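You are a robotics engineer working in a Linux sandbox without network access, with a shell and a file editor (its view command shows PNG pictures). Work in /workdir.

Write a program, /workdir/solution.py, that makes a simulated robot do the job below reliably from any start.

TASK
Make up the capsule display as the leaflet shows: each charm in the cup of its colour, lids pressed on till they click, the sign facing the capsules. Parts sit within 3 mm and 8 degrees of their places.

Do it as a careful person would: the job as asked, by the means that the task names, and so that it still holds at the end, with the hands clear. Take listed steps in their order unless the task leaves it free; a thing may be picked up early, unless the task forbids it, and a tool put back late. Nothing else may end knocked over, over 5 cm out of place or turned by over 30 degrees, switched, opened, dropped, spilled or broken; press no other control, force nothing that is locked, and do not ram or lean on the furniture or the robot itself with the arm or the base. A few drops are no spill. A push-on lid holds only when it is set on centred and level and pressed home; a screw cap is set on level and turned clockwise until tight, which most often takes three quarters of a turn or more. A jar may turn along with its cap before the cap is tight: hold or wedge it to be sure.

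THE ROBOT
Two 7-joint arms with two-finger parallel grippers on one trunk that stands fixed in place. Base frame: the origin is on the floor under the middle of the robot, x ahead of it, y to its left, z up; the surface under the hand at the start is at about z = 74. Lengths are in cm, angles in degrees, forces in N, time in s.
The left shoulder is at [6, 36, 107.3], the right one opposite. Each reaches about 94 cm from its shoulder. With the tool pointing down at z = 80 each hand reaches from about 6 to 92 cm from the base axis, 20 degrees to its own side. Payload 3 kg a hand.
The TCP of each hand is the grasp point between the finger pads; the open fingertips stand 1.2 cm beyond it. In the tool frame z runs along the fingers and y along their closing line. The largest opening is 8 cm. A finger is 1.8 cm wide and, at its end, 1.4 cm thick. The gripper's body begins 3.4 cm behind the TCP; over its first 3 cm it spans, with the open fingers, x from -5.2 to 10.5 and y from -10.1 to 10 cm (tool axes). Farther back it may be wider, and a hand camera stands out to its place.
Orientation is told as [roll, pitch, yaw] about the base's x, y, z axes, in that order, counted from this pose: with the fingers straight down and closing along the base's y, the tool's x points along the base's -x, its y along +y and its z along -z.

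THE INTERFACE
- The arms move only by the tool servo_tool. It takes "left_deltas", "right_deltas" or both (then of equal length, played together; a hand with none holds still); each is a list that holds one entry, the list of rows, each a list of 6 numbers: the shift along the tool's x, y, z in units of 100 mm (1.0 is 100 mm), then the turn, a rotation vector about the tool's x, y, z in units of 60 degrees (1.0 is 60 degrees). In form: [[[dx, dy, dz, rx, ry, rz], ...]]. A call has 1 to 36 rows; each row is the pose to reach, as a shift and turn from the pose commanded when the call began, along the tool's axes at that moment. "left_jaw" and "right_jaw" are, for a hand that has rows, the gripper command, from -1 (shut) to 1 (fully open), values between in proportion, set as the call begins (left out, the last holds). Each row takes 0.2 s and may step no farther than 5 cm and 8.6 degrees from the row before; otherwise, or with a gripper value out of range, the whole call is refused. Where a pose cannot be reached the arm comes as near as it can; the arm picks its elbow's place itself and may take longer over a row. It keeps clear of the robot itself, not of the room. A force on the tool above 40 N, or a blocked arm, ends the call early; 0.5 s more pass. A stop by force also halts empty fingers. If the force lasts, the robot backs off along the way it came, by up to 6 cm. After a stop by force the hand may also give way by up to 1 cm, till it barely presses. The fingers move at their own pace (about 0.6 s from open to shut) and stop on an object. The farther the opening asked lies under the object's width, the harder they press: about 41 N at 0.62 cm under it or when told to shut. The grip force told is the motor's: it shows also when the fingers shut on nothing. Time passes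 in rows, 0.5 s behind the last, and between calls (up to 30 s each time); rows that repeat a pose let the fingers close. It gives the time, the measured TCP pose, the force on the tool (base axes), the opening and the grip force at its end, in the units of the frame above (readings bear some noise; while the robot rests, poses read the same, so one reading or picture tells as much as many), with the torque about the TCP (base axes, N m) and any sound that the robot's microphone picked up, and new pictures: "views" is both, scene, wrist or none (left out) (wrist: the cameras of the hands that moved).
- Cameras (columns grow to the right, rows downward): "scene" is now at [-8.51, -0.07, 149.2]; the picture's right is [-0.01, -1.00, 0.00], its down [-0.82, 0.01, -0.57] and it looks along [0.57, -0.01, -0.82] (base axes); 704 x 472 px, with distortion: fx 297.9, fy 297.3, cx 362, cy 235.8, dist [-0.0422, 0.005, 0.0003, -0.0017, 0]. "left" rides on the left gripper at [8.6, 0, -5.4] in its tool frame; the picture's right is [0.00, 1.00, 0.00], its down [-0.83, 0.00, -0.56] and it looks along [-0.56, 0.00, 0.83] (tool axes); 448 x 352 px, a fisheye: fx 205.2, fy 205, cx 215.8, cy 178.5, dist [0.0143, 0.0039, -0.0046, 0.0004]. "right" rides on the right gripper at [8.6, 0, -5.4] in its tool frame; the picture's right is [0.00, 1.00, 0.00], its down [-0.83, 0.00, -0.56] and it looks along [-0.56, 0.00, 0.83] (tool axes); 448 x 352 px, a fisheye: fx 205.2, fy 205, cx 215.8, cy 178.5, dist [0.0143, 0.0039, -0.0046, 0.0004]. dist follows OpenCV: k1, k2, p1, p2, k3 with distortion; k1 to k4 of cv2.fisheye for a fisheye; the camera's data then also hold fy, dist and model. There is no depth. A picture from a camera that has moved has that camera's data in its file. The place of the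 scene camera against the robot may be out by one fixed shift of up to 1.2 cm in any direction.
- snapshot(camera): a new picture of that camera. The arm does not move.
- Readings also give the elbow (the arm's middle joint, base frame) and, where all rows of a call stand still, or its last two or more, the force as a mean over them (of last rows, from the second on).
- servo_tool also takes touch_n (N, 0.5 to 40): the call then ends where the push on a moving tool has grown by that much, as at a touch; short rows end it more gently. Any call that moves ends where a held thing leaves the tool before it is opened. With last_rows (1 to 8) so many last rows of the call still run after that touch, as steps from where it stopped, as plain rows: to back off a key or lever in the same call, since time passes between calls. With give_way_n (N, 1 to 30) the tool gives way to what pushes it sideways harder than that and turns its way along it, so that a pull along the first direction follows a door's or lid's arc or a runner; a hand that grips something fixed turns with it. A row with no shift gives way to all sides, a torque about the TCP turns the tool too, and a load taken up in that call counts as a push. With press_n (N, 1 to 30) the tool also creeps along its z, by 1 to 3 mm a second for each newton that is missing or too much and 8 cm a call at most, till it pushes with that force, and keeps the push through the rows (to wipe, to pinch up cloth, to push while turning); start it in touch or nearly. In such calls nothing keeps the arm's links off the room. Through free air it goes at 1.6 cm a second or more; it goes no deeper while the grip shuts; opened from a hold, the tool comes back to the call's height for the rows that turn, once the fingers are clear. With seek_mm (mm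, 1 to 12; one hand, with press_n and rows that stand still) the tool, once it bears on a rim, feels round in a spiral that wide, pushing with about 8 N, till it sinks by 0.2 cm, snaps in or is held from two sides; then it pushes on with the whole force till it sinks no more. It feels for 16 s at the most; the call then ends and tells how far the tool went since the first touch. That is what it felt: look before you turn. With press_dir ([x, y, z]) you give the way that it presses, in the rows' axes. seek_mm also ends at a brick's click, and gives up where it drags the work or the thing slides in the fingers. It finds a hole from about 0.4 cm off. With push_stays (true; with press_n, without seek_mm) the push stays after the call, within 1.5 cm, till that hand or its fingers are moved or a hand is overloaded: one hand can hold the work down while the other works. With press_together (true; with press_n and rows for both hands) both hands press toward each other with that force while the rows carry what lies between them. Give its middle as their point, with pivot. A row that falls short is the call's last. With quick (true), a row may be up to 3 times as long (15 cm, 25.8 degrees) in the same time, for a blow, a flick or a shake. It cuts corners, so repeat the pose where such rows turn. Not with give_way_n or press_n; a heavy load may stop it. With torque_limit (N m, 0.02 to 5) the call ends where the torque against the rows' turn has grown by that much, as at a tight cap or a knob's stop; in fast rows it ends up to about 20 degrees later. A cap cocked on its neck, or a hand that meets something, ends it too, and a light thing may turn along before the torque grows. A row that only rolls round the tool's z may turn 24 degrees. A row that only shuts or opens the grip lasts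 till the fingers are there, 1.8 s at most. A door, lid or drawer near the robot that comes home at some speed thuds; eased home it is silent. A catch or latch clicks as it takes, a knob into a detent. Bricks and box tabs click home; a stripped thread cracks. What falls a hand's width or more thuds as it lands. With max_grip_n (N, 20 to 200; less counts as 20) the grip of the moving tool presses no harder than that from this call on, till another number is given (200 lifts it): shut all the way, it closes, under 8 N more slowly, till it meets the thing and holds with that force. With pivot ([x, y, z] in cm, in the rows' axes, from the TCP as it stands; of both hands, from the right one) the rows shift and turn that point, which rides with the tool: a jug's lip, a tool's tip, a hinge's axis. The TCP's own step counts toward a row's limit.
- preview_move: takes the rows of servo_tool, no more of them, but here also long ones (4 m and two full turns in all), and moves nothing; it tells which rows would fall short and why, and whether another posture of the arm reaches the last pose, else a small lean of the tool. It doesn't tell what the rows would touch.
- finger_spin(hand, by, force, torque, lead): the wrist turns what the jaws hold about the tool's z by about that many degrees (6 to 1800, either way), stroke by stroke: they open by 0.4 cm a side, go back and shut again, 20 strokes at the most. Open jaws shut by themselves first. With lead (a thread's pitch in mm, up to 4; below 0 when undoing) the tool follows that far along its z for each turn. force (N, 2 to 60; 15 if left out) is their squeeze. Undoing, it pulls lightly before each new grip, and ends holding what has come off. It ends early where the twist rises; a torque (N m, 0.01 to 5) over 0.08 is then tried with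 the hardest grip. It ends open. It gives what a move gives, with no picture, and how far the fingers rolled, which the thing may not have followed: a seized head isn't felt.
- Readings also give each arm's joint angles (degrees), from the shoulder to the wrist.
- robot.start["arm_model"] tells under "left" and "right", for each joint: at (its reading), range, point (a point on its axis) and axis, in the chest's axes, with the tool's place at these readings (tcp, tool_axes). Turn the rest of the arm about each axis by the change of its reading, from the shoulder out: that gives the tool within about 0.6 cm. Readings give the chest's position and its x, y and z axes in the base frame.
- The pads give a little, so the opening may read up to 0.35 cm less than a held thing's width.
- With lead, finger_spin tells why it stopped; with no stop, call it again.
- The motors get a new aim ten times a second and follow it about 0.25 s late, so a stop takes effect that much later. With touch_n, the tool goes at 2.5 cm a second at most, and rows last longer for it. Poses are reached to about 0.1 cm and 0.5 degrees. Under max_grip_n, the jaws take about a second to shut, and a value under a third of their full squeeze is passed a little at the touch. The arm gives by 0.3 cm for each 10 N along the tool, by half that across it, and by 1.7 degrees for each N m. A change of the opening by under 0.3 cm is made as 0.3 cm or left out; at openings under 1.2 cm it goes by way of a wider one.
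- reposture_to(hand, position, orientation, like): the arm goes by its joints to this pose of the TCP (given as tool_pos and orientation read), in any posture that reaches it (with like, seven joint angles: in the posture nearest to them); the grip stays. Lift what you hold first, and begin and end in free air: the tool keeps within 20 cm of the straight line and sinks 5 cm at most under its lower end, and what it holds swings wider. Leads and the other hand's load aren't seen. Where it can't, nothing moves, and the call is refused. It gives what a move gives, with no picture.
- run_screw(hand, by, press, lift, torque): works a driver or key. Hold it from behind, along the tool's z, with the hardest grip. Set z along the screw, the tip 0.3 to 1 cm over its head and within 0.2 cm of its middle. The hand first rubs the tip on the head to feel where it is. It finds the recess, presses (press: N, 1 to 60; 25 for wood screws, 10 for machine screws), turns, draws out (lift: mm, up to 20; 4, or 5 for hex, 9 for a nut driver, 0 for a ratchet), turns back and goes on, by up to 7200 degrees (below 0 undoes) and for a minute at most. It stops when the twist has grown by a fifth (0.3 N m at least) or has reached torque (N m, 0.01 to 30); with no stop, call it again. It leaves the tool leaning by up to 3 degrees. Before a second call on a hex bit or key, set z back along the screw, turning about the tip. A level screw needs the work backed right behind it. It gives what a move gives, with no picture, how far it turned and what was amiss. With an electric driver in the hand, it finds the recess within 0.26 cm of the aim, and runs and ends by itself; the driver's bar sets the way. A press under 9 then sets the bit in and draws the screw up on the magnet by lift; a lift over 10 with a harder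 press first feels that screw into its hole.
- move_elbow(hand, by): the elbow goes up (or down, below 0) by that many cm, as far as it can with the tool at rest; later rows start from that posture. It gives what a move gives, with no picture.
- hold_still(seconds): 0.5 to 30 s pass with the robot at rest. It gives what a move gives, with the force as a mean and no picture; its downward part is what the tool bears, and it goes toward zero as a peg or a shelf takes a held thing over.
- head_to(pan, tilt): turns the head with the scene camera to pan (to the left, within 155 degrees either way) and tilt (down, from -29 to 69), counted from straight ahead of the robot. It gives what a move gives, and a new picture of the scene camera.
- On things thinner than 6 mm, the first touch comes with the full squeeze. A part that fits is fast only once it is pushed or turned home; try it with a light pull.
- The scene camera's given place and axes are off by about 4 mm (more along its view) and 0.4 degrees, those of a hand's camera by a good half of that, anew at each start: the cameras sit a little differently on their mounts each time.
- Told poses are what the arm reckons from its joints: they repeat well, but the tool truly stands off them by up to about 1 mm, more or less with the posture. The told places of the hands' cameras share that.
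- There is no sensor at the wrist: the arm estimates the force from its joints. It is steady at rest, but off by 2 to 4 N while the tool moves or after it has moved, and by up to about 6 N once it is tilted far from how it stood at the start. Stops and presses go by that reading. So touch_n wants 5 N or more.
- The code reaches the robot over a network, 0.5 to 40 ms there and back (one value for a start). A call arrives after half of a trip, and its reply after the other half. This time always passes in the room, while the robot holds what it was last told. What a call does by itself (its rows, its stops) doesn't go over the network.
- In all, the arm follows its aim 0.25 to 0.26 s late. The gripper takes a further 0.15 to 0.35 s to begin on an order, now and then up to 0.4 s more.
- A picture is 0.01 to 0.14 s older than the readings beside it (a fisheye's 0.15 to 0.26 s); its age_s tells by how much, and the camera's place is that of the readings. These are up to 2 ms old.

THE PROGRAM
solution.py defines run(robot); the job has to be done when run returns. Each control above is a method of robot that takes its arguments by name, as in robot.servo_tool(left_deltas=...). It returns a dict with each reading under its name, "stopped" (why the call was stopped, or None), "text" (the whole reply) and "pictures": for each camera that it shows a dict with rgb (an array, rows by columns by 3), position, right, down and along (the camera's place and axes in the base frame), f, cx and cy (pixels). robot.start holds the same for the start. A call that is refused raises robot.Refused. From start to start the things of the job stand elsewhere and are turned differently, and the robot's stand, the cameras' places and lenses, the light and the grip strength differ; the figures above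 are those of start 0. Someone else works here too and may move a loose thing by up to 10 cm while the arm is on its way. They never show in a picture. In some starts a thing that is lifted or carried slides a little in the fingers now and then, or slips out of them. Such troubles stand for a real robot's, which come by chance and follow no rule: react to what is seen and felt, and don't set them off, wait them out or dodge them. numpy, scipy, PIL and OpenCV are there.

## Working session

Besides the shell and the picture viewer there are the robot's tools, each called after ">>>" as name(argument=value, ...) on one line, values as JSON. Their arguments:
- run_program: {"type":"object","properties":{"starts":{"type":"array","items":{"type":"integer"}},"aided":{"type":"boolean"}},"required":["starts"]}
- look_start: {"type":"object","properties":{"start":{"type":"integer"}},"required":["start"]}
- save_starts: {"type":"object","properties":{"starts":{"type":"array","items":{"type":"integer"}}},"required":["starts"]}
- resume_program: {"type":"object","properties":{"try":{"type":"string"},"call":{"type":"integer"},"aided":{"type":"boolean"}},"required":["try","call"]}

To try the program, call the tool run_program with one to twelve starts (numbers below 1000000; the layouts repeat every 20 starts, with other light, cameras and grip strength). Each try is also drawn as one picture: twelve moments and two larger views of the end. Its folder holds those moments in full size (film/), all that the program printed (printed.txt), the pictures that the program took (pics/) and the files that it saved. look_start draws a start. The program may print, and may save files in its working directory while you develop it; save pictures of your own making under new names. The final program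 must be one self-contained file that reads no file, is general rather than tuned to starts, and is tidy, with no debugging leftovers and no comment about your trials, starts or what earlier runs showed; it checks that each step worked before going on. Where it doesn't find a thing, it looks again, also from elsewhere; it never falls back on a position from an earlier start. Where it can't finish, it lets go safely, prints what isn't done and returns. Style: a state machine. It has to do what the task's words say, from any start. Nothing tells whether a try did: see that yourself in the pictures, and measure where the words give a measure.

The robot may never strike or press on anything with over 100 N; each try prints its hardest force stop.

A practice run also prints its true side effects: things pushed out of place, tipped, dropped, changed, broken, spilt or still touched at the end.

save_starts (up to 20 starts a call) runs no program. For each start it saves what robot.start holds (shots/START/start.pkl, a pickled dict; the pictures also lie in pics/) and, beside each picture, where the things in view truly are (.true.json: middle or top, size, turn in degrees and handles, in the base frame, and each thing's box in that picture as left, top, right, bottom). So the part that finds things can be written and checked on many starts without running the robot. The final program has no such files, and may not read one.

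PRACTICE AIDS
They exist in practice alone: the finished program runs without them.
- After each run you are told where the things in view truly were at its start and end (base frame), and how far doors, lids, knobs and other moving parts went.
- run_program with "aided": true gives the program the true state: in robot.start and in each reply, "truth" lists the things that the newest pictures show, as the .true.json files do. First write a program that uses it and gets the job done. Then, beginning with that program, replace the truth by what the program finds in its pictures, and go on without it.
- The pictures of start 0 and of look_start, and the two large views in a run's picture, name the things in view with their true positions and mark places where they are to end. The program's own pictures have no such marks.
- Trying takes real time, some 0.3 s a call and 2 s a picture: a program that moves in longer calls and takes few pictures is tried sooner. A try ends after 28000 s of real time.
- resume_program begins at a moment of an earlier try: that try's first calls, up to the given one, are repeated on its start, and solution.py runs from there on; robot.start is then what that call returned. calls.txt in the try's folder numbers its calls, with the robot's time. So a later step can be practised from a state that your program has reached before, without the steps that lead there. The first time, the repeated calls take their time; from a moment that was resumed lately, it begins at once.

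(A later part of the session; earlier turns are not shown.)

```bash
cd /workdir; cat src/f_arm.py src/h_grips.py
```

```text
# ---------------------------------------------------------------------------- the arms
class Setback(Exception):
    """A step did not go as planned."""


class Arm:
    """One arm: its readings, the pose it was last told to take, and moves in the base frame."""

    def __init__(self, robot, side, readings):
        self.robot, self.side, self.readings = robot, side, readings
        model = robot.start["arm_model"][side]
        chest = np.array(readings["chest position"], float)
        self.shoulder = (chest + np.array(model["point"][0]) @ np.array(readings["chest axes"]))[:2]
        self.handed = -np.sign(model["axis"][-1][2])
        self.wrist_range = np.sort(-self.handed * np.array(model["range"][-1], float))
        self.aim = self.pos, self.axes
        self.mount = np.zeros(6)
        self.sign = np.sign(self.shoulder[1])
        self.home = np.array(HOME) * (1, self.sign, 1)
        self.heard = ""
        self.grip = None           # how the hand holds a part, while it does
        self.offset = 0.0          # how far along its x the hand was off the grip's place when it shut

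    def reading(self, name):
        return self.readings[f"{self.side}_{name}"]

    @property
    def pos(self):
        return np.array(self.reading("tool_pos"), float)

    @property
    def axes(self):
        return Rotation.from_euler("xyz", self.reading("orientation"), degrees=True).as_matrix() @ TOOL_DOWN

    @property
    def width(self):
        return float(self.reading("grip_width"))

    @property
    def yaw(self):
        """The yaw aimed at, counted on past a half turn as the wrist joint has it."""
        closing = self.aim[1][:, 1]
        yaw = math.degrees(math.atan2(-closing[0], closing[1]))
        by_joint = self.bearing(self.pos[:2]) - self.handed * self.reading("joint angles")[-1]
        return float(by_joint + wrap(yaw - by_joint))

    @property
    def pitch(self):
        return math.degrees(math.asin(np.clip(self.aim[1][2, 0], -1, 1)))

    @property
    def holding(self):
        return self.grip is not None and self.width > 0.5 * self.grip.width

    @property
    def rolled(self):
        """Whether the hand points sideways."""
        return self.aim[1][2, 2] > -0.7

    @property
    def twisted(self):
        """Whether the elbow has wandered out of the arm's upright plane."""
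        joints = self.reading("joint angles")
        return max(abs(joints[2]), abs(joints[4])) > 25.0

    def bearing(self, xy):
        d = np.asarray(xy) - self.shoulder
        return np.degrees(np.arctan2(d[..., 1], d[..., 0]))

    def span(self, xy):
        return np.linalg.norm(np.asarray(xy) - self.shoulder, axis=-1)

    def at_span(self, xy, least, most):
        """The nearest places that lie within these distances of the shoulder."""
        return self.shoulder + heading(self.bearing(xy)) * np.clip(self.span(xy), least, most)[..., None]

    def reaches(self, xy, spare=0.0):
        """Whether the hand can work here without meeting the other arm at its home."""
        other = np.min([np.linalg.norm(np.asarray(xy) * (1, -1) - place, axis=-1) for place in (self.shoulder, self.home[:2])], 0)
        return (np.minimum(self.span(xy), other) >= REACH[0] + spare) & (self.span(xy) <= REACH[1] - spare)

    def strain(self, xy):
        return 0.03 * np.maximum(self.span(xy) - 62.0, 0.0) + 0.1 * np.maximum(CRAMPED - self.span(xy), 0.0)

    def turns_to(self, xy, yaw, spare=10.0):
        twist, spare = yaw - self.bearing(xy), spare + 60.0 * (self.span(xy) < CRAMPED - 2.0)
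        return (twist >= self.wrist_range[0] + spare) & (twist <= self.wrist_range[1] - spare)

    def yaws_like(self, xy, yaw):
        """The ways of the wrist to give the hand this yaw at this place."""
        return [y for y in wrap(yaw) + np.array([-360, 0, 360]) if self.reaches(xy) and self.turns_to(xy, y)]

    def facing(self, back, level=1.0):
        """The pose that points level at the other hand, this far back from where they meet."""
        return MEETING + (0.0, self.sign * back, 0.0), spin([-90.0 * self.sign * level, 0, 0]) @ tool_axes(45.0 * self.sign)

    def follow(self, poses, step=4.5, turn=8.0, hold=0, width=None, **options):
        """Go through the poses (place, axes) on straight lines; tell whether an expected touch ended the move."""
        rows, (pos, axes) = [], self.aim
        for goal, goal_axes in poses:
            shift = np.asarray(goal, float) - pos
            twist = Rotation.from_matrix(goal_axes @ axes.T).as_rotvec(degrees=True)
            count = max(1, math.ceil(max(np.linalg.norm(shift) / step, np.linalg.norm(twist) / turn) - 1e-6))
            rows += [(pos + shift * k / count, spin(twist * k / count) @ axes) for k in range(1, count + 1)]
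            pos, axes = rows[-1]
        rows += rows[-1:] * hold
        if width is not None:
            options[f"{self.side}_jaw"] = float(np.clip(width / 4.0 - 1.0, -1.0, 1.0))
        return any(self._play(rows[first:first + 36], options) for first in range(0, len(rows), 36))

    def _play(self, rows, options):
        pos, axes = self.aim
        deltas = [[*(axes.T @ (p - pos) / 10.0), *(Rotation.from_matrix(axes.T @ a).as_rotvec(degrees=True) / 60.0)]
                  for p, a in rows]
        reply = self.robot.servo_tool(**{f"{self.side}_deltas": [np.array(deltas).tolist()]}, **options)
        self._take(reply, *rows[-1])
        stopped = reply["stopped"] or ""
        if "as was asked" in stopped or "seek_mm" in options:
            return True
        if stopped or ("out of reach" in reply["text"] and np.linalg.norm(rows[-1][0] - self.pos) > 0.3):
            raise Setback(stopped or "the arm fell short")
        return False

    def _take(self, reply, pos, axes):
        """Take in a reply. Where the arm is not where it was aimed, it has been given a new aim."""
        self.readings.update(reply)
        self.heard += str(reply.get("heard", ""))
        astray = Rotation.from_matrix(axes.T @ self.axes).magnitude() > math.radians(1.2)
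        self.aim = np.where(np.abs(pos - self.pos) > 0.14, self.pos, pos), self.axes if astray else axes

    def straighten(self):
        """At home, bring the joints back to their plain posture."""
        reply = self.robot.reposture_to(hand=self.side, position=self.home.tolist(), orientation=[0.0, 0.0, 0.0],
                                        like=HOME_JOINTS)
        self._take(reply, self.home, TOOL_DOWN)

    def go(self, pos, axes=None, **options):
        return self.follow([(pos, self.aim[1] if axes is None else axes)], **options)

    def shift(self, by, **options):
        return self.go(self.aim[0] + by, **options)

    def sink(self, pos):
        """Go down to a place, or till something is touched; on the way the servo's side error is taken out."""
        for z in np.linspace(self.aim[0][2], pos[2], 4)[1:]:
            if self.go(raised(self.aim[0][:2] + pos[:2] - self.pos[:2], z), step=0.2, hold=1, touch_n=6.0):
                break

    def stay(self, rows, **options):
        return self.follow([self.aim], hold=rows - 1, **options)

    def look(self):
        picture = self.robot.snapshot(camera=self.side)["pictures"][self.side]
        return View(picture, (self.pos, self.axes, self.width)).remount(self.mount)

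    def way(self, corners, yaw, spacing):
        """Places and yaws at even steps along a broken line; the wrist turns evenly on the way."""
        corners = np.array([self.aim[0][:2], *corners])
        run = np.r_[0, np.cumsum(np.linalg.norm(np.diff(corners, axis=0), axis=1) + 1e-6)]
        share = np.linspace(0, 1, 2 + int(max(run[-1] / spacing, abs(yaw - self.yaw) / 7.0)))
        xy = np.column_stack([np.interp(share * run[-1], run, corners[:, k]) for k in (0, 1)])
        xy = self.at_span(xy, min(CRAMPED, *self.span(corners[[0, -1]])), np.inf)
        twists = np.array([self.yaw, yaw]) - self.bearing(corners[[0, -1]])
        return xy, self.bearing(xy) + np.interp(share, (0, 1), twists)

    def travel(self, corners, yaw, z, relief, shape, floor, spacing, pitch=0.0, **options):
        """Rise, follow a broken line just above the relief but no lower than floor, and sink to z."""
        xy, yaws = self.way(corners, yaw, spacing)
        heights = ndimage.maximum_filter1d(np.maximum(relief.lowest(shape, xy, yaws) + CLEAR, floor), 3)
        heights = np.maximum(heights, np.minimum(np.linspace(self.aim[0][2], z, len(xy)), max(self.aim[0][2], z)))
        steps = np.arange(len(xy))
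        heights = (heights - spacing * np.abs(steps[:, None] - steps)).max(1)
        pitches = np.linspace(self.pitch, pitch, len(xy))
        poses = [(raised(*place), tool_axes(*turn)) for place, turn in zip(zip(xy, heights), zip(yaws, pitches))]
        poses = poses[:1] + poses + poses[-1:] + [(raised(xy[-1], z), poses[-1][1])]
        return self.follow(poses, step=1.45 * spacing, hold=1, **options)


# ---------------------------------------------------------------------------- planning a pick and place
@dataclass(eq=False)
class Grip:
    """A way to hold a part from above: the hand's yaw and the TCP's place in the part's axes."""
    yaw: float
    xy: tuple
    height: float
    width: float
    force: float = 20.0
    penalty: float = 0.0
    pitch: float = 0.0
    play: float = 1.5

    def tcp(self, pose):
        return raised(pose[:2] + turned(self.xy, pose[5]), pose[2] + self.height)

    def load(self, part):
        """The held part's underside, from the TCP of a hand at zero yaw."""
        points = part.underside() - raised(self.xy, self.height)
        return raised(turned(points[:, :2], -self.yaw), points[:, 2])


def sure_grips(kind, colour):
    """Grips in which a part lies square and at a known place."""
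    if kind == "cup":
        return [Grip(yaw, (0, 0), 2.7, 4.7) for yaw in range(0, 360, 10)]
    if kind == "lid":
        return [Grip(yaw, (0, 0), 1.45, 4.7, 30.0) for yaw in range(0, 360, 10)]
    if kind == "sign":
        return [Grip(yaw, (0, 0), SIGN_H - 2.6, 0.3, 60.0, play=2.2) for yaw in (0, 180)]
    if colour == "blue":
        return [Grip(yaw, (0, 0), 2.1, 1.7) for yaw in range(0, 360, 90)]
    if colour == "yellow":
        return [Grip(yaw + flip, turned((0, 0.12), yaw), 1.9, 2.26) for yaw in range(0, 360, 72) for flip in (0, 180)]
    if colour == "pink":
        return [Grip(yaw, (0, -0.09), 1.9, 2.17) for yaw in (0, 180)]
    return [Grip(yaw, (0, 0.1), 1.9, 2.0) for yaw in (90, 270)]


def rough_grips(part):
    """Grips good enough to take a part out of a tight place or to turn it over."""
    width, yaws = 2.4 if part.kind == "charm" else 4.7, range(0, 360, 90 if part.kind == "charm" else 10)
    if part.lie == "inverted":
        return [Grip(yaw, (0, 0), {"cup": 2.2, "lid": 3.25, "charm": 1.9}[part.kind], width) for yaw in yaws]
    if part.lie == "tipped":
        return [Grip(yaw, (0, 0), 1.75 if part.kind == "charm" else 2.6, width, pitch=-20.0) for yaw in (90, 270)]
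    height = {"cup": 2.7, "lid": 1.5, "charm": 1.75}[part.kind]
    grips = [Grip(yaw, (0, 0), height, width, 20.0, 0.3 + abs(pitch) / 60.0, pitch, 1.1)
             for pitch in (0, -15, 18, 36) for yaw in range(0, 360, 10)]
    return grips + sure_grips(part.kind, part.colour) * (part.lie == "upright")


@dataclass
class Stance:
    """One pose of a hand at a part, and how good it is."""
    arm: Arm
    grip: Grip
    yaw: float
    room: float
    merit: float


def stances(arm, pose, grips, prisms, play=None):
    found = []
    for grip in grips:
        tcp = grip.tcp(pose)
        yaws = arm.yaws_like(tcp[:2], pose[5] + grip.yaw)
        if yaws:
            shape = hand_shape(grip.width + (grip.play if play is None else play), grip.pitch)
            room = float(room_left(prisms, shape, tcp[:2], yaws[0], tcp[2]))
            found += [Stance(arm, grip, yaw, room, -grip.penalty - arm.strain(tcp[:2]) - abs(yaw) / 900.0) for yaw in yaws]
    return found


@dataclass
class Move:
    pick: Stance
    put: Stance
    spot: np.ndarray = None     # where on the table the part is set down, if it does not go to its place

    @property
    def room(self):
        return min(self.pick.room, self.put.room)

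    @property
    def merit(self):
        return self.room + self.pick.merit + self.put.merit - abs(self.put.yaw - self.pick.yaw) / 500.0


def direct_move(bench, arms, part, colour):
    """The best move that takes an upright part straight to its place."""
    seat, grips = bench.seat(part.kind, colour), sure_grips(part.kind, colour)
    prisms = bench.prisms(without=part, but=colour)

    def puts(arm):
        return stances(arm, seat, grips, prisms, play=0.8)

    if part.kind == "charm":
        seat[2] = CUP_TOP + TIP - grips[0].height
        if all(put.room < 0.5 for arm in arms for put in puts(arm)):
            grips += [Grip(yaw, (0, 0), grips[0].height, 2.4, penalty=0.3) for yaw in range(0, 360, 10)]
    moves = []
    for arm in arms:
        pairs = product(stances(arm, part.pose, grips, bench.prisms(without=part)), puts(arm))
        moves += [Move(pick, put) for pick, put in pairs if part.kind in ("cup", "lid") or pick.grip is put.grip]
    return max(moves, key=lambda move: move.merit, default=None)


def staged_move(bench, arms, part, colour, picks=None):
    """The best move to a free spot of the table; on the way it turns over a part that needs it."""
    prisms, seat = bench.prisms(without=part), bench.seat(part.kind, colour)
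    picks = picks or [found for arm in arms for found in stances(arm, part.pose, rough_grips(part), prisms)]
    if not picks:
        return None
    pick = max(picks, key=lambda stance: stance.room + stance.merit)
    arm, grip, near = pick.arm, pick.grip, part.xy
    if part.lie == "inverted":
        arm, near = next(other for other in arms if other is not arm), MEETING[:2]
        grip = replace(grip, height=HAND_GAP + part.height - grip.height)
    elif part.lie == "tipped":
        grip = replace(grip, pitch=45.0, height=1.7)
    spots = grid(np.arange(26, 76, 1.5), np.arange(-50, 50, 1.5), 0)[:, :2]
    spots = spots[bench.on_table(spots) & arm.reaches(spots, 3.0)
                  & np.any([other.reaches(spots, 3.0) for other in arms if other.reaches(seat[:2])], 0)]
    free = np.min([p.distance(spots) / (8.0 if p.top < TABLE_Z + 3.0 else 13.0) for p in prisms], 0)
    cost = np.linalg.norm(spots - near, axis=1) / 150.0 + arm.strain(spots) / 2.0 - np.minimum(free, 1.0)
    moves = []
    for spot in spots[np.argsort(cost)[:6]]:
        for turn in range(-150, 181, 30):
            pose = standing(spot, TABLE_Z, part.yaw + turn)
            moves += [Move(pick, put, pose) for put in stances(arm, pose, [grip], prisms)]
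    return max(moves, key=lambda move: move.put.room + move.merit, default=None)


def plan_move(bench, arms, part, colour, may_stage):
    direct = direct_move(bench, arms, part, colour) if part.lie == "upright" else None
    if part.kind == "sign" or (direct and direct.room > (0.7 if may_stage else 0.0)):
        return direct
    staged = staged_move(bench, arms, part, colour)
    return direct if direct and (not staged or direct.room > staged.room - 0.3) else staged


def carrying_line(bench, arm, goal, radius):
    """A short way for a load of this radius that leads over the bare table and round other things."""
    start = arm.aim[0][:2]
    corner = np.minimum(start, goal) - 18.0
    cells = np.indices((np.maximum(start, goal) + 18.0 - corner).astype(int))
    xy, index = corner + cells.reshape(2, -1).T, np.arange(cells[0].size).reshape(cells[0].shape)
    cost = 1.0 + 4.0 * ~bench.on_table(xy) + 50.0 * ~arm.reaches(xy, -1.0) + 3.0 * arm.strain(xy)
    for prism in bench.prisms():
        near = np.interp(prism.distance(xy) - radius, (0.0, 1.0, 3.0), (1.0, 0.5, 0.0))
        cost += near * min(prism.top - TABLE_Z, 8.0) * (1.5 if prism.half == BLOCK_HALF else 4.0)
    pairs = [(index[1:], index[:-1]), (index[:, 1:], index[:, :-1]),
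             (index[1:, 1:], index[:-1, :-1]), (index[1:, :-1], index[:-1, 1:])]
    one, other = (np.concatenate([pair[k].ravel() for pair in pairs]) for k in (0, 1))
    weights = (cost[one] + cost[other]) * np.linalg.norm(xy[one] - xy[other], axis=1)
    first, last = (np.linalg.norm(xy - end, axis=1).argmin() for end in (start, goal))
    onward = dijkstra(sparse.csr_matrix((weights, (one, other)), (len(xy),) * 2), False, last, True)[1]
    line = [first]
    while line[-1] != last:
        line.append(onward[line[-1]])
    return [*ndimage.gaussian_filter1d(xy[line], 1.5, axis=0, mode="nearest")[2:-2], goal]
```

```bash
cd /workdir; sed -n 1,300p src/i_job.py
```

```text
# ---------------------------------------------------------------------------- the job
STEPS = [(kind, colour) for kind in ("cup", "charm", "lid") for colour in COLOURS] + [("sign", "teal")]
PATIENCE = 24                  # setbacks in one step before the job is given up


class Job:
    """A state machine: each state is a method that does one thing, checks it and names the next state."""

    def __init__(self, robot):
        self.robot, self.bench = robot, Bench()
        readings = dict(robot.start)
        self.arms = [Arm(robot, side, readings) for side in HANDS]
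        self.head_mount = np.zeros(6)
        self.arm = self.step = self.part = self.move = None
        self.first_view = self.front_view = self.last_seen = self.doubted = self.target = self.miss = None
        self.block_checked = self.delivered = False
        self.flawed, self.searched = set(), set()
        self.cup_offsets = {}      # how each cup stands off the middle of its well
        self.others = None         # after a fall: where the parts like the fallen one lay before
        self.setbacks, self.stagings, self.nudges, self.liftings = Counter(), Counter(), Counter(), Counter()
        self.fits = {"cup": self.seat_cup, "charm": self.drop_charm, "lid": self.set_lid, "sign": self.slot_sign}
        self.checks = {"cup": self.check_cup, "charm": self.check_charm, "lid": self.check_lid, "sign": self.check_sign}

    def run(self):
        state = self.survey
        while state:
            DBG('--', state.__name__, self.step)  #DBG
            try:
                state = state()
            except (Setback, self.robot.Refused) as why:
                DBG('RAISED', why)  #DBG
                state = None if self.setbacks[self.step] > PATIENCE + 3 else self.recover
                self.setbacks[self.step] += 1
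        missing = [f"{step[1]} {step[0]}" for step in STEPS if step not in self.bench.placed or step in self.flawed]
        print("Not done: " + ", ".join(missing) if missing else "The display is made up.")

    def again(self, state):
        """Count a setback, and go on with this state unless there have been too many."""
        self.setbacks[self.step] += 1
        DBG('SETBACK', self.setbacks[self.step], state.__name__)  #DBG
        return state if self.setbacks[self.step] <= PATIENCE else self.finish

    # ------------------------------------------------------------------------ moving and looking
    def fly(self, xy, yaw, z, floor=CRUISE_Z, pitch=0.0, width=None):
        """Take the working hand to a pose, or as near above it as things allow."""
        arm = self.arm
        shape = np.vstack([hand_shape(w, p) for w, p in ((arm.width, arm.pitch), (width or arm.width, pitch))])
        if arm.grip:
            shape, pitch, width = np.vstack([shape, arm.grip.load(self.part)]), arm.pitch, None
        relief = Relief(self.bench.prisms(), 1.5)
        z = max(z, float(relief.lowest(shape, xy, yaw)) + CLEAR)
        arm.travel([xy], yaw, z, relief, shape, floor, 3.0, pitch, width=width)

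    def use(self, arm):
        """Make this the working arm, with the other out of its way."""
        for self.arm in self.arms:
            home = self.arm.home
            if self.arm is not arm and np.linalg.norm(self.arm.pos - home) > 2.0:
                self.fly(home[:2], 0.0, home[2], floor=CRUISE_Z if self.bench.top else home[2], width=8.0)
                if self.arm.twisted:
                    self.arm.straighten()
        self.arm = arm

    def use_best(self, *places):
        """Work with the arm that best reaches these places, the first above all."""
        self.use(min(self.arms, key=lambda arm: arm.strain(np.array(places)).sum() + 10.0 * ~arm.reaches(places[0])
                     + 0.3 * (arm is not self.arm)))

    def head_view(self, pan=None):
        self.use(None)
        reply = self.robot.snapshot(camera="scene") if pan is None else self.robot.head_to(pan=pan, tilt=52.0)
        return View(reply["pictures"]["scene"]).remount(self.head_mount)

    def look_down(self, xy, z, yaw=None, floor=CRUISE_Z):
        """A picture from straight above a place, at the yaw given or the handiest near it."""
        arm = self.arm
        yaws = (arm.yaw if yaw is None else yaw) + np.arange(-300, 301, 10.0)
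        places = xy + LOOK_AHEAD * heading(yaws)
        within = arm.at_span(places, CRAMPED - 1.0, REACH[1])
        lowest = Relief(self.bench.prisms(), 1.5).lowest(hand_shape(8.0), within, yaws) + CLEAR
        cost = (np.maximum(lowest, z) + 3.0 * np.linalg.norm(places - within, axis=1) + np.abs(yaws - yaws[30]) / 30.0
                + 1000.0 * ~(arm.turns_to(within, yaws) & arm.reaches(within, -0.1)))
        self.fly(within[cost.argmin()], yaws[cost.argmin()], z, floor, width=8.0)
        return arm.look()

    def note(self, view):
        self.bench.note(view)
        if self.others is not None and view.tool is not None and self.step[0] != "sign":
            self.bench.note_stray(view, *self.step)

    def block_in(self, view, hidden=(), reaches=(10, 5, 2)):
        """Bring the block's pose up to date from a picture; tell whether it was found there."""
        bench = self.bench
        solid = block_solid([c for c in COLOURS if ("cup", c) not in bench.placed], STEPS[-1] not in bench.placed)
        others = bench.contents() + [part.prism() for part in bench.find(*STEPS[-1])]
        clear = view.without([prism.corners(0.1) for prism in others] + list(hidden))
        pose, quality = fit([clear], solid, bench.block, (0, 1, 5), reaches, damping=50.0)
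        DBG('block', pose - bench.block, quality)  #DBG
        if quality > 0.6:
            bench.block = pose
        bench.block_lost = quality <= 0.6
        return not bench.block_lost

    # ------------------------------------------------------------------------ getting to know the table
    def survey(self):
        for pan in (None, 0.0, -25.0, 25.0):
            self.first_view = self.head_view(pan)
            found = spot_block(self.first_view)
            if found:
                self.bench.block = standing(found[0], TABLE_Z, found[1])
                self.bench.note_table(self.first_view)
                return self.calibrate
        return self.finish

    def calibrate(self):
        """Learn how each camera sits on its hand from four views of the block, then the head's camera."""
        bench = self.bench
        for arm in self.arms:
            self.use(arm)
            across = wrap(2 * (bench.block[5] + 90.0)) / 2
            across += 0.0 if arm.turns_to(bench.block[:2], across, 25.0) else -math.copysign(60.0, across)
            back = across - 180.0 * arm.sign
            ends = placed(grid((-8.0, 8.0), [0.0], 0.0), bench.block)[:, :2]
            ends = ends[np.argsort(np.linalg.norm(ends - arm.pos[:2], axis=1))]
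            views = [self.look_down(end - 2.5 * heading(yaw), CRUISE_Z + lift, yaw)
                     for end, yaw, lift in zip(ends[[0, 1, 1, 0]], (across, across, back, back), (6, 0, 0, 0))]
            rough = fit(views, block_solid((), False), bench.block, (0, 1, 5), (28, 16, 8))[0]
            mounts = np.zeros((2, 6))
            fits = [fit(views, block_solid(), rough + (0, 0, 0, 0, 0, flip), (0, 1, 5), (8, 5, 3, 2), mount)
                    for flip, mount in zip((0, 180), mounts)]
            best = int(fits[1][1] > fits[0][1])
            DBG('calib', fits, mounts[best])  #DBG
            if fits[best][1] < 0.8:
                return self.again(self.survey)
            bench.block, arm.mount = fits[best][0], mounts[best]
            if arm is self.arms[0]:
                fit([self.first_view], block_solid(), bench.block, (), (6, 3, 2), self.head_mount)
                bench.note_table(self.first_view)
            for view in views:
                bench.note(view.remount(arm.mount))
        return self.choose

    def find_block(self):
        """The block is not where it was: find it again, with the hand's camera if the hand is not free."""
        bench, busy = self.bench, self.arm is not None and self.arm.holding
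        found = spot_block(self.look_down(bench.block[:2], CRUISE_Z + 16.0) if busy else self.head_view())
        if found:
            bench.block = standing(found[0], TABLE_Z, bench.block[5] + wrap(2 * (found[1] - bench.block[5])) / 2)
        if not busy:
            self.use_best(bench.block[:2])
        if not self.block_in(self.look_down(bench.block[:2], CRUISE_Z + 6.0), reaches=(24, 12, 5, 2)):
            return self.again(self.find_block)
        self.block_checked = busy
        return self.carry if busy else self.choose

    # ------------------------------------------------------------------------ fetching a part
    def choose(self):
        if self.bench.block_lost:
            return self.find_block
        self.step = next((step for step in STEPS if step not in self.bench.placed), None)
        if self.step is None:
            return self.finish
        if self.arm and self.arm.twisted:
            self.use(None)
        return self.locate

    def candidate(self):
        """The loose part to go for: the one nearest to where it was last seen, or else the likeliest."""
        parts = self.bench.find(*self.step)
        if self.last_seen is not None:
            parts.sort(key=lambda part: np.linalg.norm(part.xy - self.last_seen))
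        return next((part for part in parts if all(np.linalg.norm(part.xy - xy) > 1.5 for xy in self.others or [])), None)

    def locate(self):
        bench, guess = self.bench, self.candidate()
        if guess is None:
            return self.search
        self.use_best(guess.xy, bench.seat(*self.step)[:2])
        if guess.kind == "sign":
            front = guess.yaw + 90.0
            view = self.front_view = self.look_down(guess.xy - 7.0 * heading(front), CRUISE_Z + 3.0, wrap(front))
        else:
            view = self.look_down(guess.xy, CRUISE_Z + guess.z - TABLE_Z)
        self.last_seen = guess.xy
        self.note(view)
        self.part = self.candidate()
        if self.part is None or np.linalg.norm(self.part.xy - guess.xy) > 3.5:
            return self.again(self.locate)
        if not examine(view, self.part, self.others is not None):
            bench.loose.remove(self.part)
            return self.again(self.locate)
        return self.plan

    def search(self):
        """Look for the part where it was last seen, then with the head, then all over the table."""
        bench = self.bench
        sweep = [bench.block[:2] + (x, y) for x, ys in ((-16, (-32, -11, 11, 32)), (6, (32, 11, -11, -32))) for y in ys]
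        for place in [self.last_seen] * (self.last_seen is not None) + [None] + sweep:
            if place is None:
                self.note(self.head_view())
            else:
                self.use_best(place)
                self.note(self.look_down(place, CRUISE_Z + 4.0))
            if self.candidate():
                return self.again(self.locate)
        self.searched.add(self.step)
        if self.step[0] == "charm" and self.others is not None:
            return self.check
        return self.finish

    def plan(self):
        self.move = plan_move(self.bench, self.arms, self.part, self.step[1], not self.stagings[self.step])
        if self.move is None:
            return self.finish
        DBG('move', self.part.lie, self.move.pick.arm.side, self.move.pick.grip, self.move.pick.yaw, self.move.pick.room, self.move.put.yaw, self.move.put.room, self.move.spot)  #DBG
        return self.approach

    def approach(self):
        """Measure the part closely with the hand that is to take it, and hover over it."""
        part, pick, planned = self.part, self.move.pick, replace(self.part)
        low = part.z + 6.5
        floor = low if pick.arm is self.arm else CRUISE_Z
        self.use(pick.arm)
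        if part.kind != "sign":
            view = self.look_down(part.xy, low, pick.yaw, floor)
            if (not examine(view, part, self.others is not None) or part.lie != planned.lie
                    or np.linalg.norm(part.xy - planned.xy) > 0.6):
                self.note(view)
                return self.again(self.locate)
            if part.kind != "charm" or part.lie == "askew" or abs(wrap(part.yaw - planned.yaw)) > 15.0:
                part.yaw = planned.yaw
        above = part.prism().top + TIP + 1.5
        self.fly(pick.grip.tcp(part.pose)[:2], pick.yaw + wrap(part.yaw - planned.yaw), above, above, pick.grip.pitch, 8.0)
        view = self.arm.look()
        if part.kind == "sign":
            pose, quality = fit([self.front_view, view], SIGN, part.pose, (0, 1, 5), (6, 3, 2))
            part.xy, part.yaw = pose[:2], pose[5]
            there = quality > 0.55
            DBG('sign', pose, quality)  #DBG
        else:
            there = part.lie != "upright" or still_there(view, part)
        if not there and (self.doubted is None or np.linalg.norm(part.xy - self.doubted) > 0.3):
            self.doubted = part.xy
            self.note(view)
            return self.again(self.locate)
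        pick.yaw += wrap(part.yaw - planned.yaw)
        return self.take

    def take(self):
        return self.bring() if self.grasp() else self.again(self.locate)

    def grasp(self):
        """Sink round the part and shut the fingers; tell whether they hold it."""
        arm, part, grip = self.arm, self.part, self.move.pick.grip
        tcp = grip.tcp(part.pose)
        arm.go(raised(tcp[:2], arm.aim[0][2]), tool_axes(self.move.pick.yaw, grip.pitch), hold=3, width=grip.width + grip.play)
        arm.go(raised(tcp[:2], min(arm.aim[0][2], part.prism().top + TIP + 1.0)), step=3.0)
        touched = arm.go(tcp, step=0.5, hold=1, touch_n=7.0)
        if not touched or part.lie == "askew":
            arm.stay(8, width=0.0, max_grip_n=grip.force)
            DBG('gripped', arm.pos - tcp, arm.width, arm.reading('finger_force'))  #DBG
            if 0.5 * grip.width < arm.width < grip.width + 0.4:
                self.bench.take_off(part)
                arm.grip, arm.offset, self.delivered = grip, (arm.pos - tcp) @ arm.axes[:, 0], False
                arm.look()  #DBG
                return True
        self.release(grip.width + grip.play)
        return False

    # ------------------------------------------------------------------------ bringing it
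    def bring(self):
        return self.carry if self.move.put.arm is self.arm else self.hand_over

    def carry(self):
        """Bring the part low over the table, so that it falls little if it slips."""
        arm, part, put, bench = self.arm, self.part, self.move.put, self.bench
        xy = put.grip.tcp(bench.seat(*self.step) if self.move.spot is None else self.move.spot)[:2]
        shape = np.vstack([hand_shape(arm.width, arm.grip.pitch), arm.grip.load(part)])
        relief = Relief(bench.prisms(), 0.9)
        z = float(relief.lowest(shape, xy, put.yaw)) + CLEAR
        arm.travel(carrying_line(bench, arm, xy, part.radius), put.yaw, z, relief, shape, 0.0, 1.5, arm.grip.pitch)
        DBG('carried', z, arm.width)  #DBG
        if not arm.holding:
            raise Setback("the part is gone from the hand")
        return self.line_up if self.move.spot is None else self.set_down

    def hand_over(self):
        """Turn an inverted part over: the hands meet level, and the other takes it by its far side."""
        giver, taker, grip = self.arm, self.move.put.arm, self.move.put.grip
        for self.arm, back in ((taker, 24.0), (giver, 0.0)):
            place, axes = self.arm.facing(back)
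            self.fly(place[:2], 45.0 * self.arm.sign, place[2], place[2], width=grip.width + 1.6)
            self.arm.go(place, axes, turn=6.0, hold=1)
        taker.go(*taker.facing(HAND_GAP + 4.0), step=3.0, hold=1)
        taker.go(*taker.facing(HAND_GAP), step=0.5, hold=1, touch_n=8.0)
        taker.stay(8, width=0.0, max_grip_n=grip.force)
        DBG('taken', taker.pos - giver.pos, taker.width, giver.width, taker.reading('force'))  #DBG
        if not 0.5 * grip.width < taker.width < grip.width + 0.4:
```

```bash
cd /workdir; sed -n 300,600p src/i_job.py
```

```text
        if not 0.5 * grip.width < taker.width < grip.width + 0.4:
            taker.stay(5, width=grip.width + 1.6)
            raise Setback("the other hand missed the part")
        self.arm, giver.grip, taker.grip, self.part.lie = taker, None, grip, "upright"
        giver.stay(5, width=giver.width + 1.6)
        self.part_hands()
        return self.carry

    def part_hands(self):
        """Draw the empty hand back from the meeting and point both hands down again."""
        for arm in sorted(self.arms, key=lambda arm: arm.grip is not None):
            if arm.rolled:
                backs = [max(abs(arm.pos[1] - MEETING[1]), back) for back in ((0.0,) if arm.grip else (4.0, 24.0))]
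                arm.follow([arm.facing(back) for back in backs] + [arm.facing(backs[-1], 0.0)], step=3.0, turn=6.0)
        self.use(self.arm)

    def release(self, width):
        self.arm.grip = None
        self.arm.stay(5, width=width)
        self.arm.shift((0, 0, 4.0), step=1.0, hold=1)

    def set_down(self):
        """Stand the part on the table, leant over if that is to tip it onto its next side."""
        arm, part, put = self.arm, self.part, self.move.put
        tcp = put.grip.tcp(self.move.spot)
        if put.grip.pitch != arm.grip.pitch:
            arm.shift((0, 0, 1.0))
            arm.go(arm.aim[0], tool_axes(put.yaw, put.grip.pitch), turn=6.0)
        arm.go(tcp - (0, 0, 0.05), step=0.5, hold=1, touch_n=6.0)
        DBG('set down', arm.pos - tcp)  #DBG
        self.release(arm.width + 1.1)
        self.stagings[self.step] += 1
        self.lose(tcp[:2])
        self.bench.loose.append(Part(part.kind, part.colour, self.move.spot[:2], doubt=1.0))
        if part.kind == "lid" and part.lie == "upright" and self.liftings[self.step[1]]:
            self.step, self.delivered = ("charm", self.step[1]), True
            return self.check
        return self.again(self.locate)

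    def lose(self, xy):
        """The part has left the hand about here, and may lie any way up."""
        self.last_seen, self.others = xy, [part.xy for part in self.bench.find(*self.step)]

    # ------------------------------------------------------------------------ fitting it
    def line_up(self):
        """Look at the block again, and bring the held part right above its place."""
        arm, part, grip, bench = self.arm, self.part, self.move.put.grip, self.bench
        if not self.block_checked:
            load, before = arm.grip.load(part), bench.seat(*self.step)
            held = arm.pos + np.vstack([load, load + (0, 0, part.height + SAG[part.kind])]) @ spin([0, 0, arm.yaw]).T
            if not self.block_in(arm.look(), [held]) or np.any(np.abs(bench.seat(*self.step) - before) > BLOCK_DRIFT):
                return self.again(self.find_block)
        self.block_checked = False
        seat = bench.seat(*self.step)
        seat[:2] += self.cup_offsets[self.step[1]] if part.kind == "lid" else 0.0
        axes = tool_axes(seat[5] + grip.yaw)
        self.target = grip.tcp(seat) + arm.offset * axes[:, 0]
        arm.go(raised(self.target[:2], arm.aim[0][2] - 0.2), axes, hold=1)
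        return self.fits[part.kind]

    def let_go(self, play):
        DBG('down', self.arm.pos - self.target, self.arm.readings['stopped'] is not None, self.arm.reading('force'))  #DBG
        self.delivered = True
        self.release(self.arm.width + play)
        return self.checks[self.step[0]]

    def seat_cup(self):
        self.arm.sink(self.target + (0, 0, 0.05))
        return self.let_go(1.0)

    def drop_charm(self):
        """The fingers do not fit into the cup: they let the charm go at its rim."""
        self.arm.sink(raised(self.target[:2], CUP_TOP + TIP + 0.1))
        return self.let_go(0.45)

    def set_lid(self):
        """Let the lid go at the cup's rim: it centres itself, where a held one would shove the cup and shake the charm."""
        self.arm.sink(self.target + (0, 0, 0.42))
        return self.let_go(1.0)

    def press_lid(self):
        """Press the lid home with the shut fingers, harder each time till it clicks."""
        arm, xy = self.arm, self.bench.seat(*self.step)[:2] + self.cup_offsets[self.step[1]]
        top = SEAT_Z["lid"] + LID_H + SHUT_TIP
        self.fly(xy, arm.yaw, top + 1.4, top + 1.4, width=0.0)
        arm.sink(raised(xy, top - 0.6))
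        DBG('lid touched', arm.pos - raised(xy, top), arm.reading('force'), arm.width)  #DBG
        for force, more in zip(LID_PRESSES, np.diff(LID_PRESSES, prepend=4.0)):
            if "snap" not in arm.heard and abs(arm.pos[2] - top) < 0.4:
                arm.shift(raised(-GIVE * more * heading(arm.bearing(xy)), 0.0), step=0.04, hold=4, press_n=force)
                DBG('press', force, arm.pos - raised(xy, top), arm.reading('force'), arm.heard)  #DBG
        arm.shift((0, 0, 2.0), step=0.5, hold=1)
        return self.check_lid if "snap" in arm.heard else self.again(self.lift_lid)

    def lift_lid(self):
        """Take a lid that has not clicked off its cup again."""
        bench, colour = self.bench, self.step[1]
        self.liftings[colour] += 1
        seat = bench.seat(*self.step)
        self.part = Part("lid", None, seat[:2] + self.cup_offsets[colour], z=seat[2] + 0.1)
        picks = stances(self.arm, self.part.pose, sure_grips(*self.step), bench.prisms(but=colour))
        self.move = staged_move(bench, self.arms, self.part, colour, picks)
        if self.move is None:
            return self.finish
        self.fly(self.part.xy, self.move.pick.yaw, TABLE_Z + 9.0, TABLE_Z + 9.0, width=8.0)
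        return self.carry if self.grasp() else self.again(self.check_lid)

    def slot_sign(self):
        """Feel for the block's top, set one corner of the sign into the slot, slide it to the slot's end and level it."""
        arm, axes = self.arm, self.arm.aim[1]
        tcp = self.target + raised(self.target[:2] - arm.pos[:2], 0.0)
        beside = tcp + raised(0.8 * heading(self.bench.block[5] + 90.0), BLOCK_Z - SLOT_Z)
        arm.go(raised(beside[:2], arm.aim[0][2]))
        arm.go(beside - (0, 0, 0.3), step=0.3, touch_n=6.0)
        arm.stay(5, press_n=7.0)
        corner = np.array([SIGN_HALF[0], 0.0, arm.pos[2] - BLOCK_Z])
        end = tcp + axes @ corner
        DBG('probe', arm.pos - beside, arm.reading('force'))  #DBG

        def pose(inset, depth, lean):
            leant = axes @ spin([0, -lean, 0])
            return raised(end[:2] - inset * axes[:2, 0], BLOCK_Z - depth) - leant @ corner, leant

        arm.shift((0, 0, 0.8))
        arm.go(*pose(0.8, -0.6, 7.0), turn=3.0, hold=1)
        if arm.go(*pose(0.8, 0.65, 7.0), step=0.2, hold=1, touch_n=6.0) and arm.pos[2] > pose(0.8, 0.3, 7.0)[0][2]:
            DBG('corner', arm.pos - pose(0.8, 0.0, 7.0)[0], arm.reading('force'))  #DBG
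            arm.stay(8, press_n=8.0, seek_mm=3)
            DBG('seek', arm.pos - pose(0.8, 0.0, 7.0)[0], arm.reading('force'), arm.readings['stopped'])  #DBG
            end += axes[:, 1] * ((arm.pos - pose(0.8, 0.0, 7.0)[0]) @ axes[:, 1])
        if arm.pos[2] < pose(0.8, 0.25, 7.0)[0][2]:
            arm.follow([pose(0.8, 0.65, 7.0), pose(-0.25, 0.65, 6.0)], step=0.2, hold=1)
            arm.follow([pose(-0.25, 0.65, lean) for lean in range(5, -1, -1)] + [pose(-0.1, 0.85, 0.0), pose(0.0, 1.2, 0.0)],
                       step=0.2, hold=1, touch_n=8.0)
            arm.stay(6, press_n=9.0)
        DBG('sign down', arm.pos - pose(0.0, BLOCK_Z - SLOT_Z, 0.0)[0], arm.reading('force'))  #DBG
        if arm.pos[2] > SLOT_Z + corner[2] + 0.25:
            arm.go(arm.aim[0] + (0, 0, 2.0), axes, step=0.5, turn=3.0, hold=1)
            return self.again(self.find_block)
        return self.let_go(2.1)

    # ------------------------------------------------------------------------ checking and putting right
    def check(self):
        self.use_best(self.bench.seat(*self.step)[:2])
        return self.checks[self.step[0]]

    def look_into(self):
        """A picture from above the capsule in work."""
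        bench, kind, colour = self.bench, *self.step
        self.last_seen = bench.seat(kind, colour)[:2]
        view = self.look_down(self.last_seen, TABLE_Z + 9.0, floor=TABLE_Z + 9.0)
        self.block_in(view, [Part("cup", colour, self.last_seen, z=WELL_Z).prism().corners(0.2)])
        return view

    def done(self, well=True):
        self.bench.placed.add(self.step)
        self.flawed = self.flawed - {self.step} if well else self.flawed | {self.step}
        self.last_seen = self.others = None
        self.delivered = False
        for arm in self.arms:
            arm.heard = ""
        return self.choose

    def astray(self):
        """The part is not in its place: look for it from there."""
        self.delivered = False
        self.lose(self.bench.seat(*self.step)[:2])
        return self.again(self.search)

    def check_cup(self):
        view = self.look_into()
        seat = self.bench.seat(*self.step)
        pose, quality = fit([view], MOUTH, seat, (0, 1, 2), (8, 4, 2))
        DBG('cup in', pose - seat, quality)  #DBG
        return self.done() if quality > 0.7 and np.abs(pose - seat).max() < 0.3 else self.astray()

    def check_charm(self):
        """Measure the charm in its cup. One that is not flat there, nor to be found elsewhere, stands on edge."""
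        colour, view = self.step[1], self.look_into()
        seat = self.bench.seat(*self.step)
        cup = fit([view], MOUTH, self.bench.seat("cup", colour), (0, 1), (8, 4, 2))[0]
        pose, quality = measure_charm(view, colour, cup[:2], seat[2])
        self.cup_offsets[colour], sides = (cup - seat)[:2], EYELETS.get(colour, (1,))[0]
        self.miss = (cup + seat)[:2] / 2 - pose[:2], wrap(sides * (seat[5] - pose[5])) / sides
        DBG('charm in', (cup - seat)[:2], *self.miss, quality, face_lie(view, colour, pose))  #DBG
        if quality < 0.5:
            if self.step not in self.searched:
                return self.astray()
            self.miss = -heap_in(view, cup), 0.0
        off = max(np.linalg.norm(self.miss[0]) / NUDGE[0], abs(self.miss[1]) / NUDGE[1])
        if off > 1.0 and self.nudges[colour] < 8 + 3 * self.liftings[colour]:
            return self.nudge_charm
        return self.done(off < 2.0 and face_lie(view, colour, pose) == "upright")

    def nudge_charm(self):
        """Press one fingertip on the charm in its cup and slide it to the middle."""
        arm, bench, (shift, turn) = self.arm, self.bench, self.miss
        self.nudges[self.step[1]] += 1
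        seat, turn = bench.seat(*self.step), float(np.clip(turn, -50.0, 50.0))
        top = seat[2] + CHARMS[self.step[1]].rings[..., 2].max() + TIP
        prisms, shape = bench.prisms(but=self.step[1]), hand_shape(8.0)

        def tcp(xy, yaw, side):
            return xy - turned((0.0, side * 4.7), yaw)

        def merit(way):
            yaws = way[0] + np.array([0.0, turn])
            places = tcp(seat[:2], yaws, way[1])
            return (room_left(prisms, shape, places, yaws, top).min() - abs(way[0] - arm.yaw) / 200.0
                    - 10.0 * np.any(~arm.turns_to(places, yaws) | ~arm.reaches(places)))

        yaw, side = max(((yaw, side) for yaw in arm.yaw + np.arange(-180, 181, 15) for side in (1, -1)), key=merit)
        begin = seat[:2] - 0.6 * shift
        self.fly(tcp(begin, yaw, side), yaw, top + 2.0, floor=TABLE_Z + 7.0, width=8.0)
        arm.go(raised(tcp(begin, yaw, side), top - 0.3), step=0.3, touch_n=5.0)
        DBG('nudge', yaw, side, arm.pos[2] - top, arm.reading('force'))  #DBG
        z = arm.aim[0][2]
        arm.follow([(raised(tcp(begin + share * 1.1 * shift, yaw + share * turn, side), z), tool_axes(yaw + share * turn))
                    for share in np.r_[0, 0, 0, np.linspace(0, 1, 12)]], hold=1, press_n=5.0)
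        arm.shift((0, 0, 3.0), step=0.6, hold=1)
        return self.check_charm

    def check_lid(self):
        """See through the lid whether it sits on the cup's neck, and whether the charm has kept its place."""
        colour, view, clicked = self.step[1], self.look_into(), "snap" in self.arm.heard
        seat = self.bench.seat("charm", colour)
        cup, quality = fit([view], NECKS[colour], self.bench.seat("cup", colour), (0, 1), (5, 3, 2))
        if quality < 0.6 and not clicked:
            return self.astray()
        self.cup_offsets[colour] = (cup - seat)[:2]
        seat[:2] += self.cup_offsets[colour] / 2
        off = np.linalg.norm(covered_charm(view, colour, seat)[:2] - seat[:2])
        DBG('lid on', clicked, quality, self.cup_offsets[colour], covered_charm(view, colour, seat)[:2] - seat[:2], off)  #DBG
        if clicked:
            self.flawed |= {("charm", colour)} if off > 0.32 else set()
            return self.done()
        worth_it = self.liftings[colour] < 3 and ("charm", colour) not in self.flawed
        return self.lift_lid if off > SHAKEN and worth_it else self.press_lid

    def check_sign(self):
        bench = self.bench
        seat = bench.seat(*self.step)
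        front = seat[5] + 90.0
        bench.placed.add(self.step)
        view = self.look_down(seat[:2] - 8.0 * heading(front), CRUISE_Z + 4.0, wrap(front))
        pose, quality = fit([view], SIGN, seat, (0, 1, 3), (12, 6, 3, 2))
        DBG('sign in', pose - seat, quality)  #DBG
        if quality > 0.4:
            return self.done(np.linalg.norm(pose[:2] - seat[:2]) < 0.8 and faces_front(view, pose))
        bench.placed.remove(self.step)
        return self.astray()

    def recover(self):
        """After a move that went wrong: go on with what the hand still holds, or look for what it has lost."""
        arm = self.arm
        if arm is None or self.step is None:
            return self.again(self.survey)
        place = arm.pos[:2]
        if any(hand.rolled for hand in self.arms):
            self.part_hands()
        arm.shift((0, 0, np.clip(CRUISE_Z - arm.pos[2], 0.0, 3.0)), hold=3)
        if arm.holding:
            return self.again(self.find_block if self.bench.block_lost else self.bring())
        if arm.grip:
            arm.grip = None
            self.lose(place)
            if np.linalg.norm(place - self.bench.seat(*self.step)[:2]) < 5.0:
                return self.again(self.checks[self.step[0]])
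            return self.again(self.search)
        if self.delivered:
            return self.again(self.checks[self.step[0]])
        self.note(self.head_view())
        return self.again(self.choose)

    def finish(self):
        """Put back what the hand still holds, and take both hands away."""
        arm = self.arm
        if arm and arm.holding:
            tcp = arm.grip.tcp(self.part.pose)
            self.fly(tcp[:2], self.move.pick.yaw, tcp[2])
            arm.go(tcp, step=0.5, hold=1, touch_n=6.0)
            self.release(arm.width + 1.1)
        self.use(None)
```

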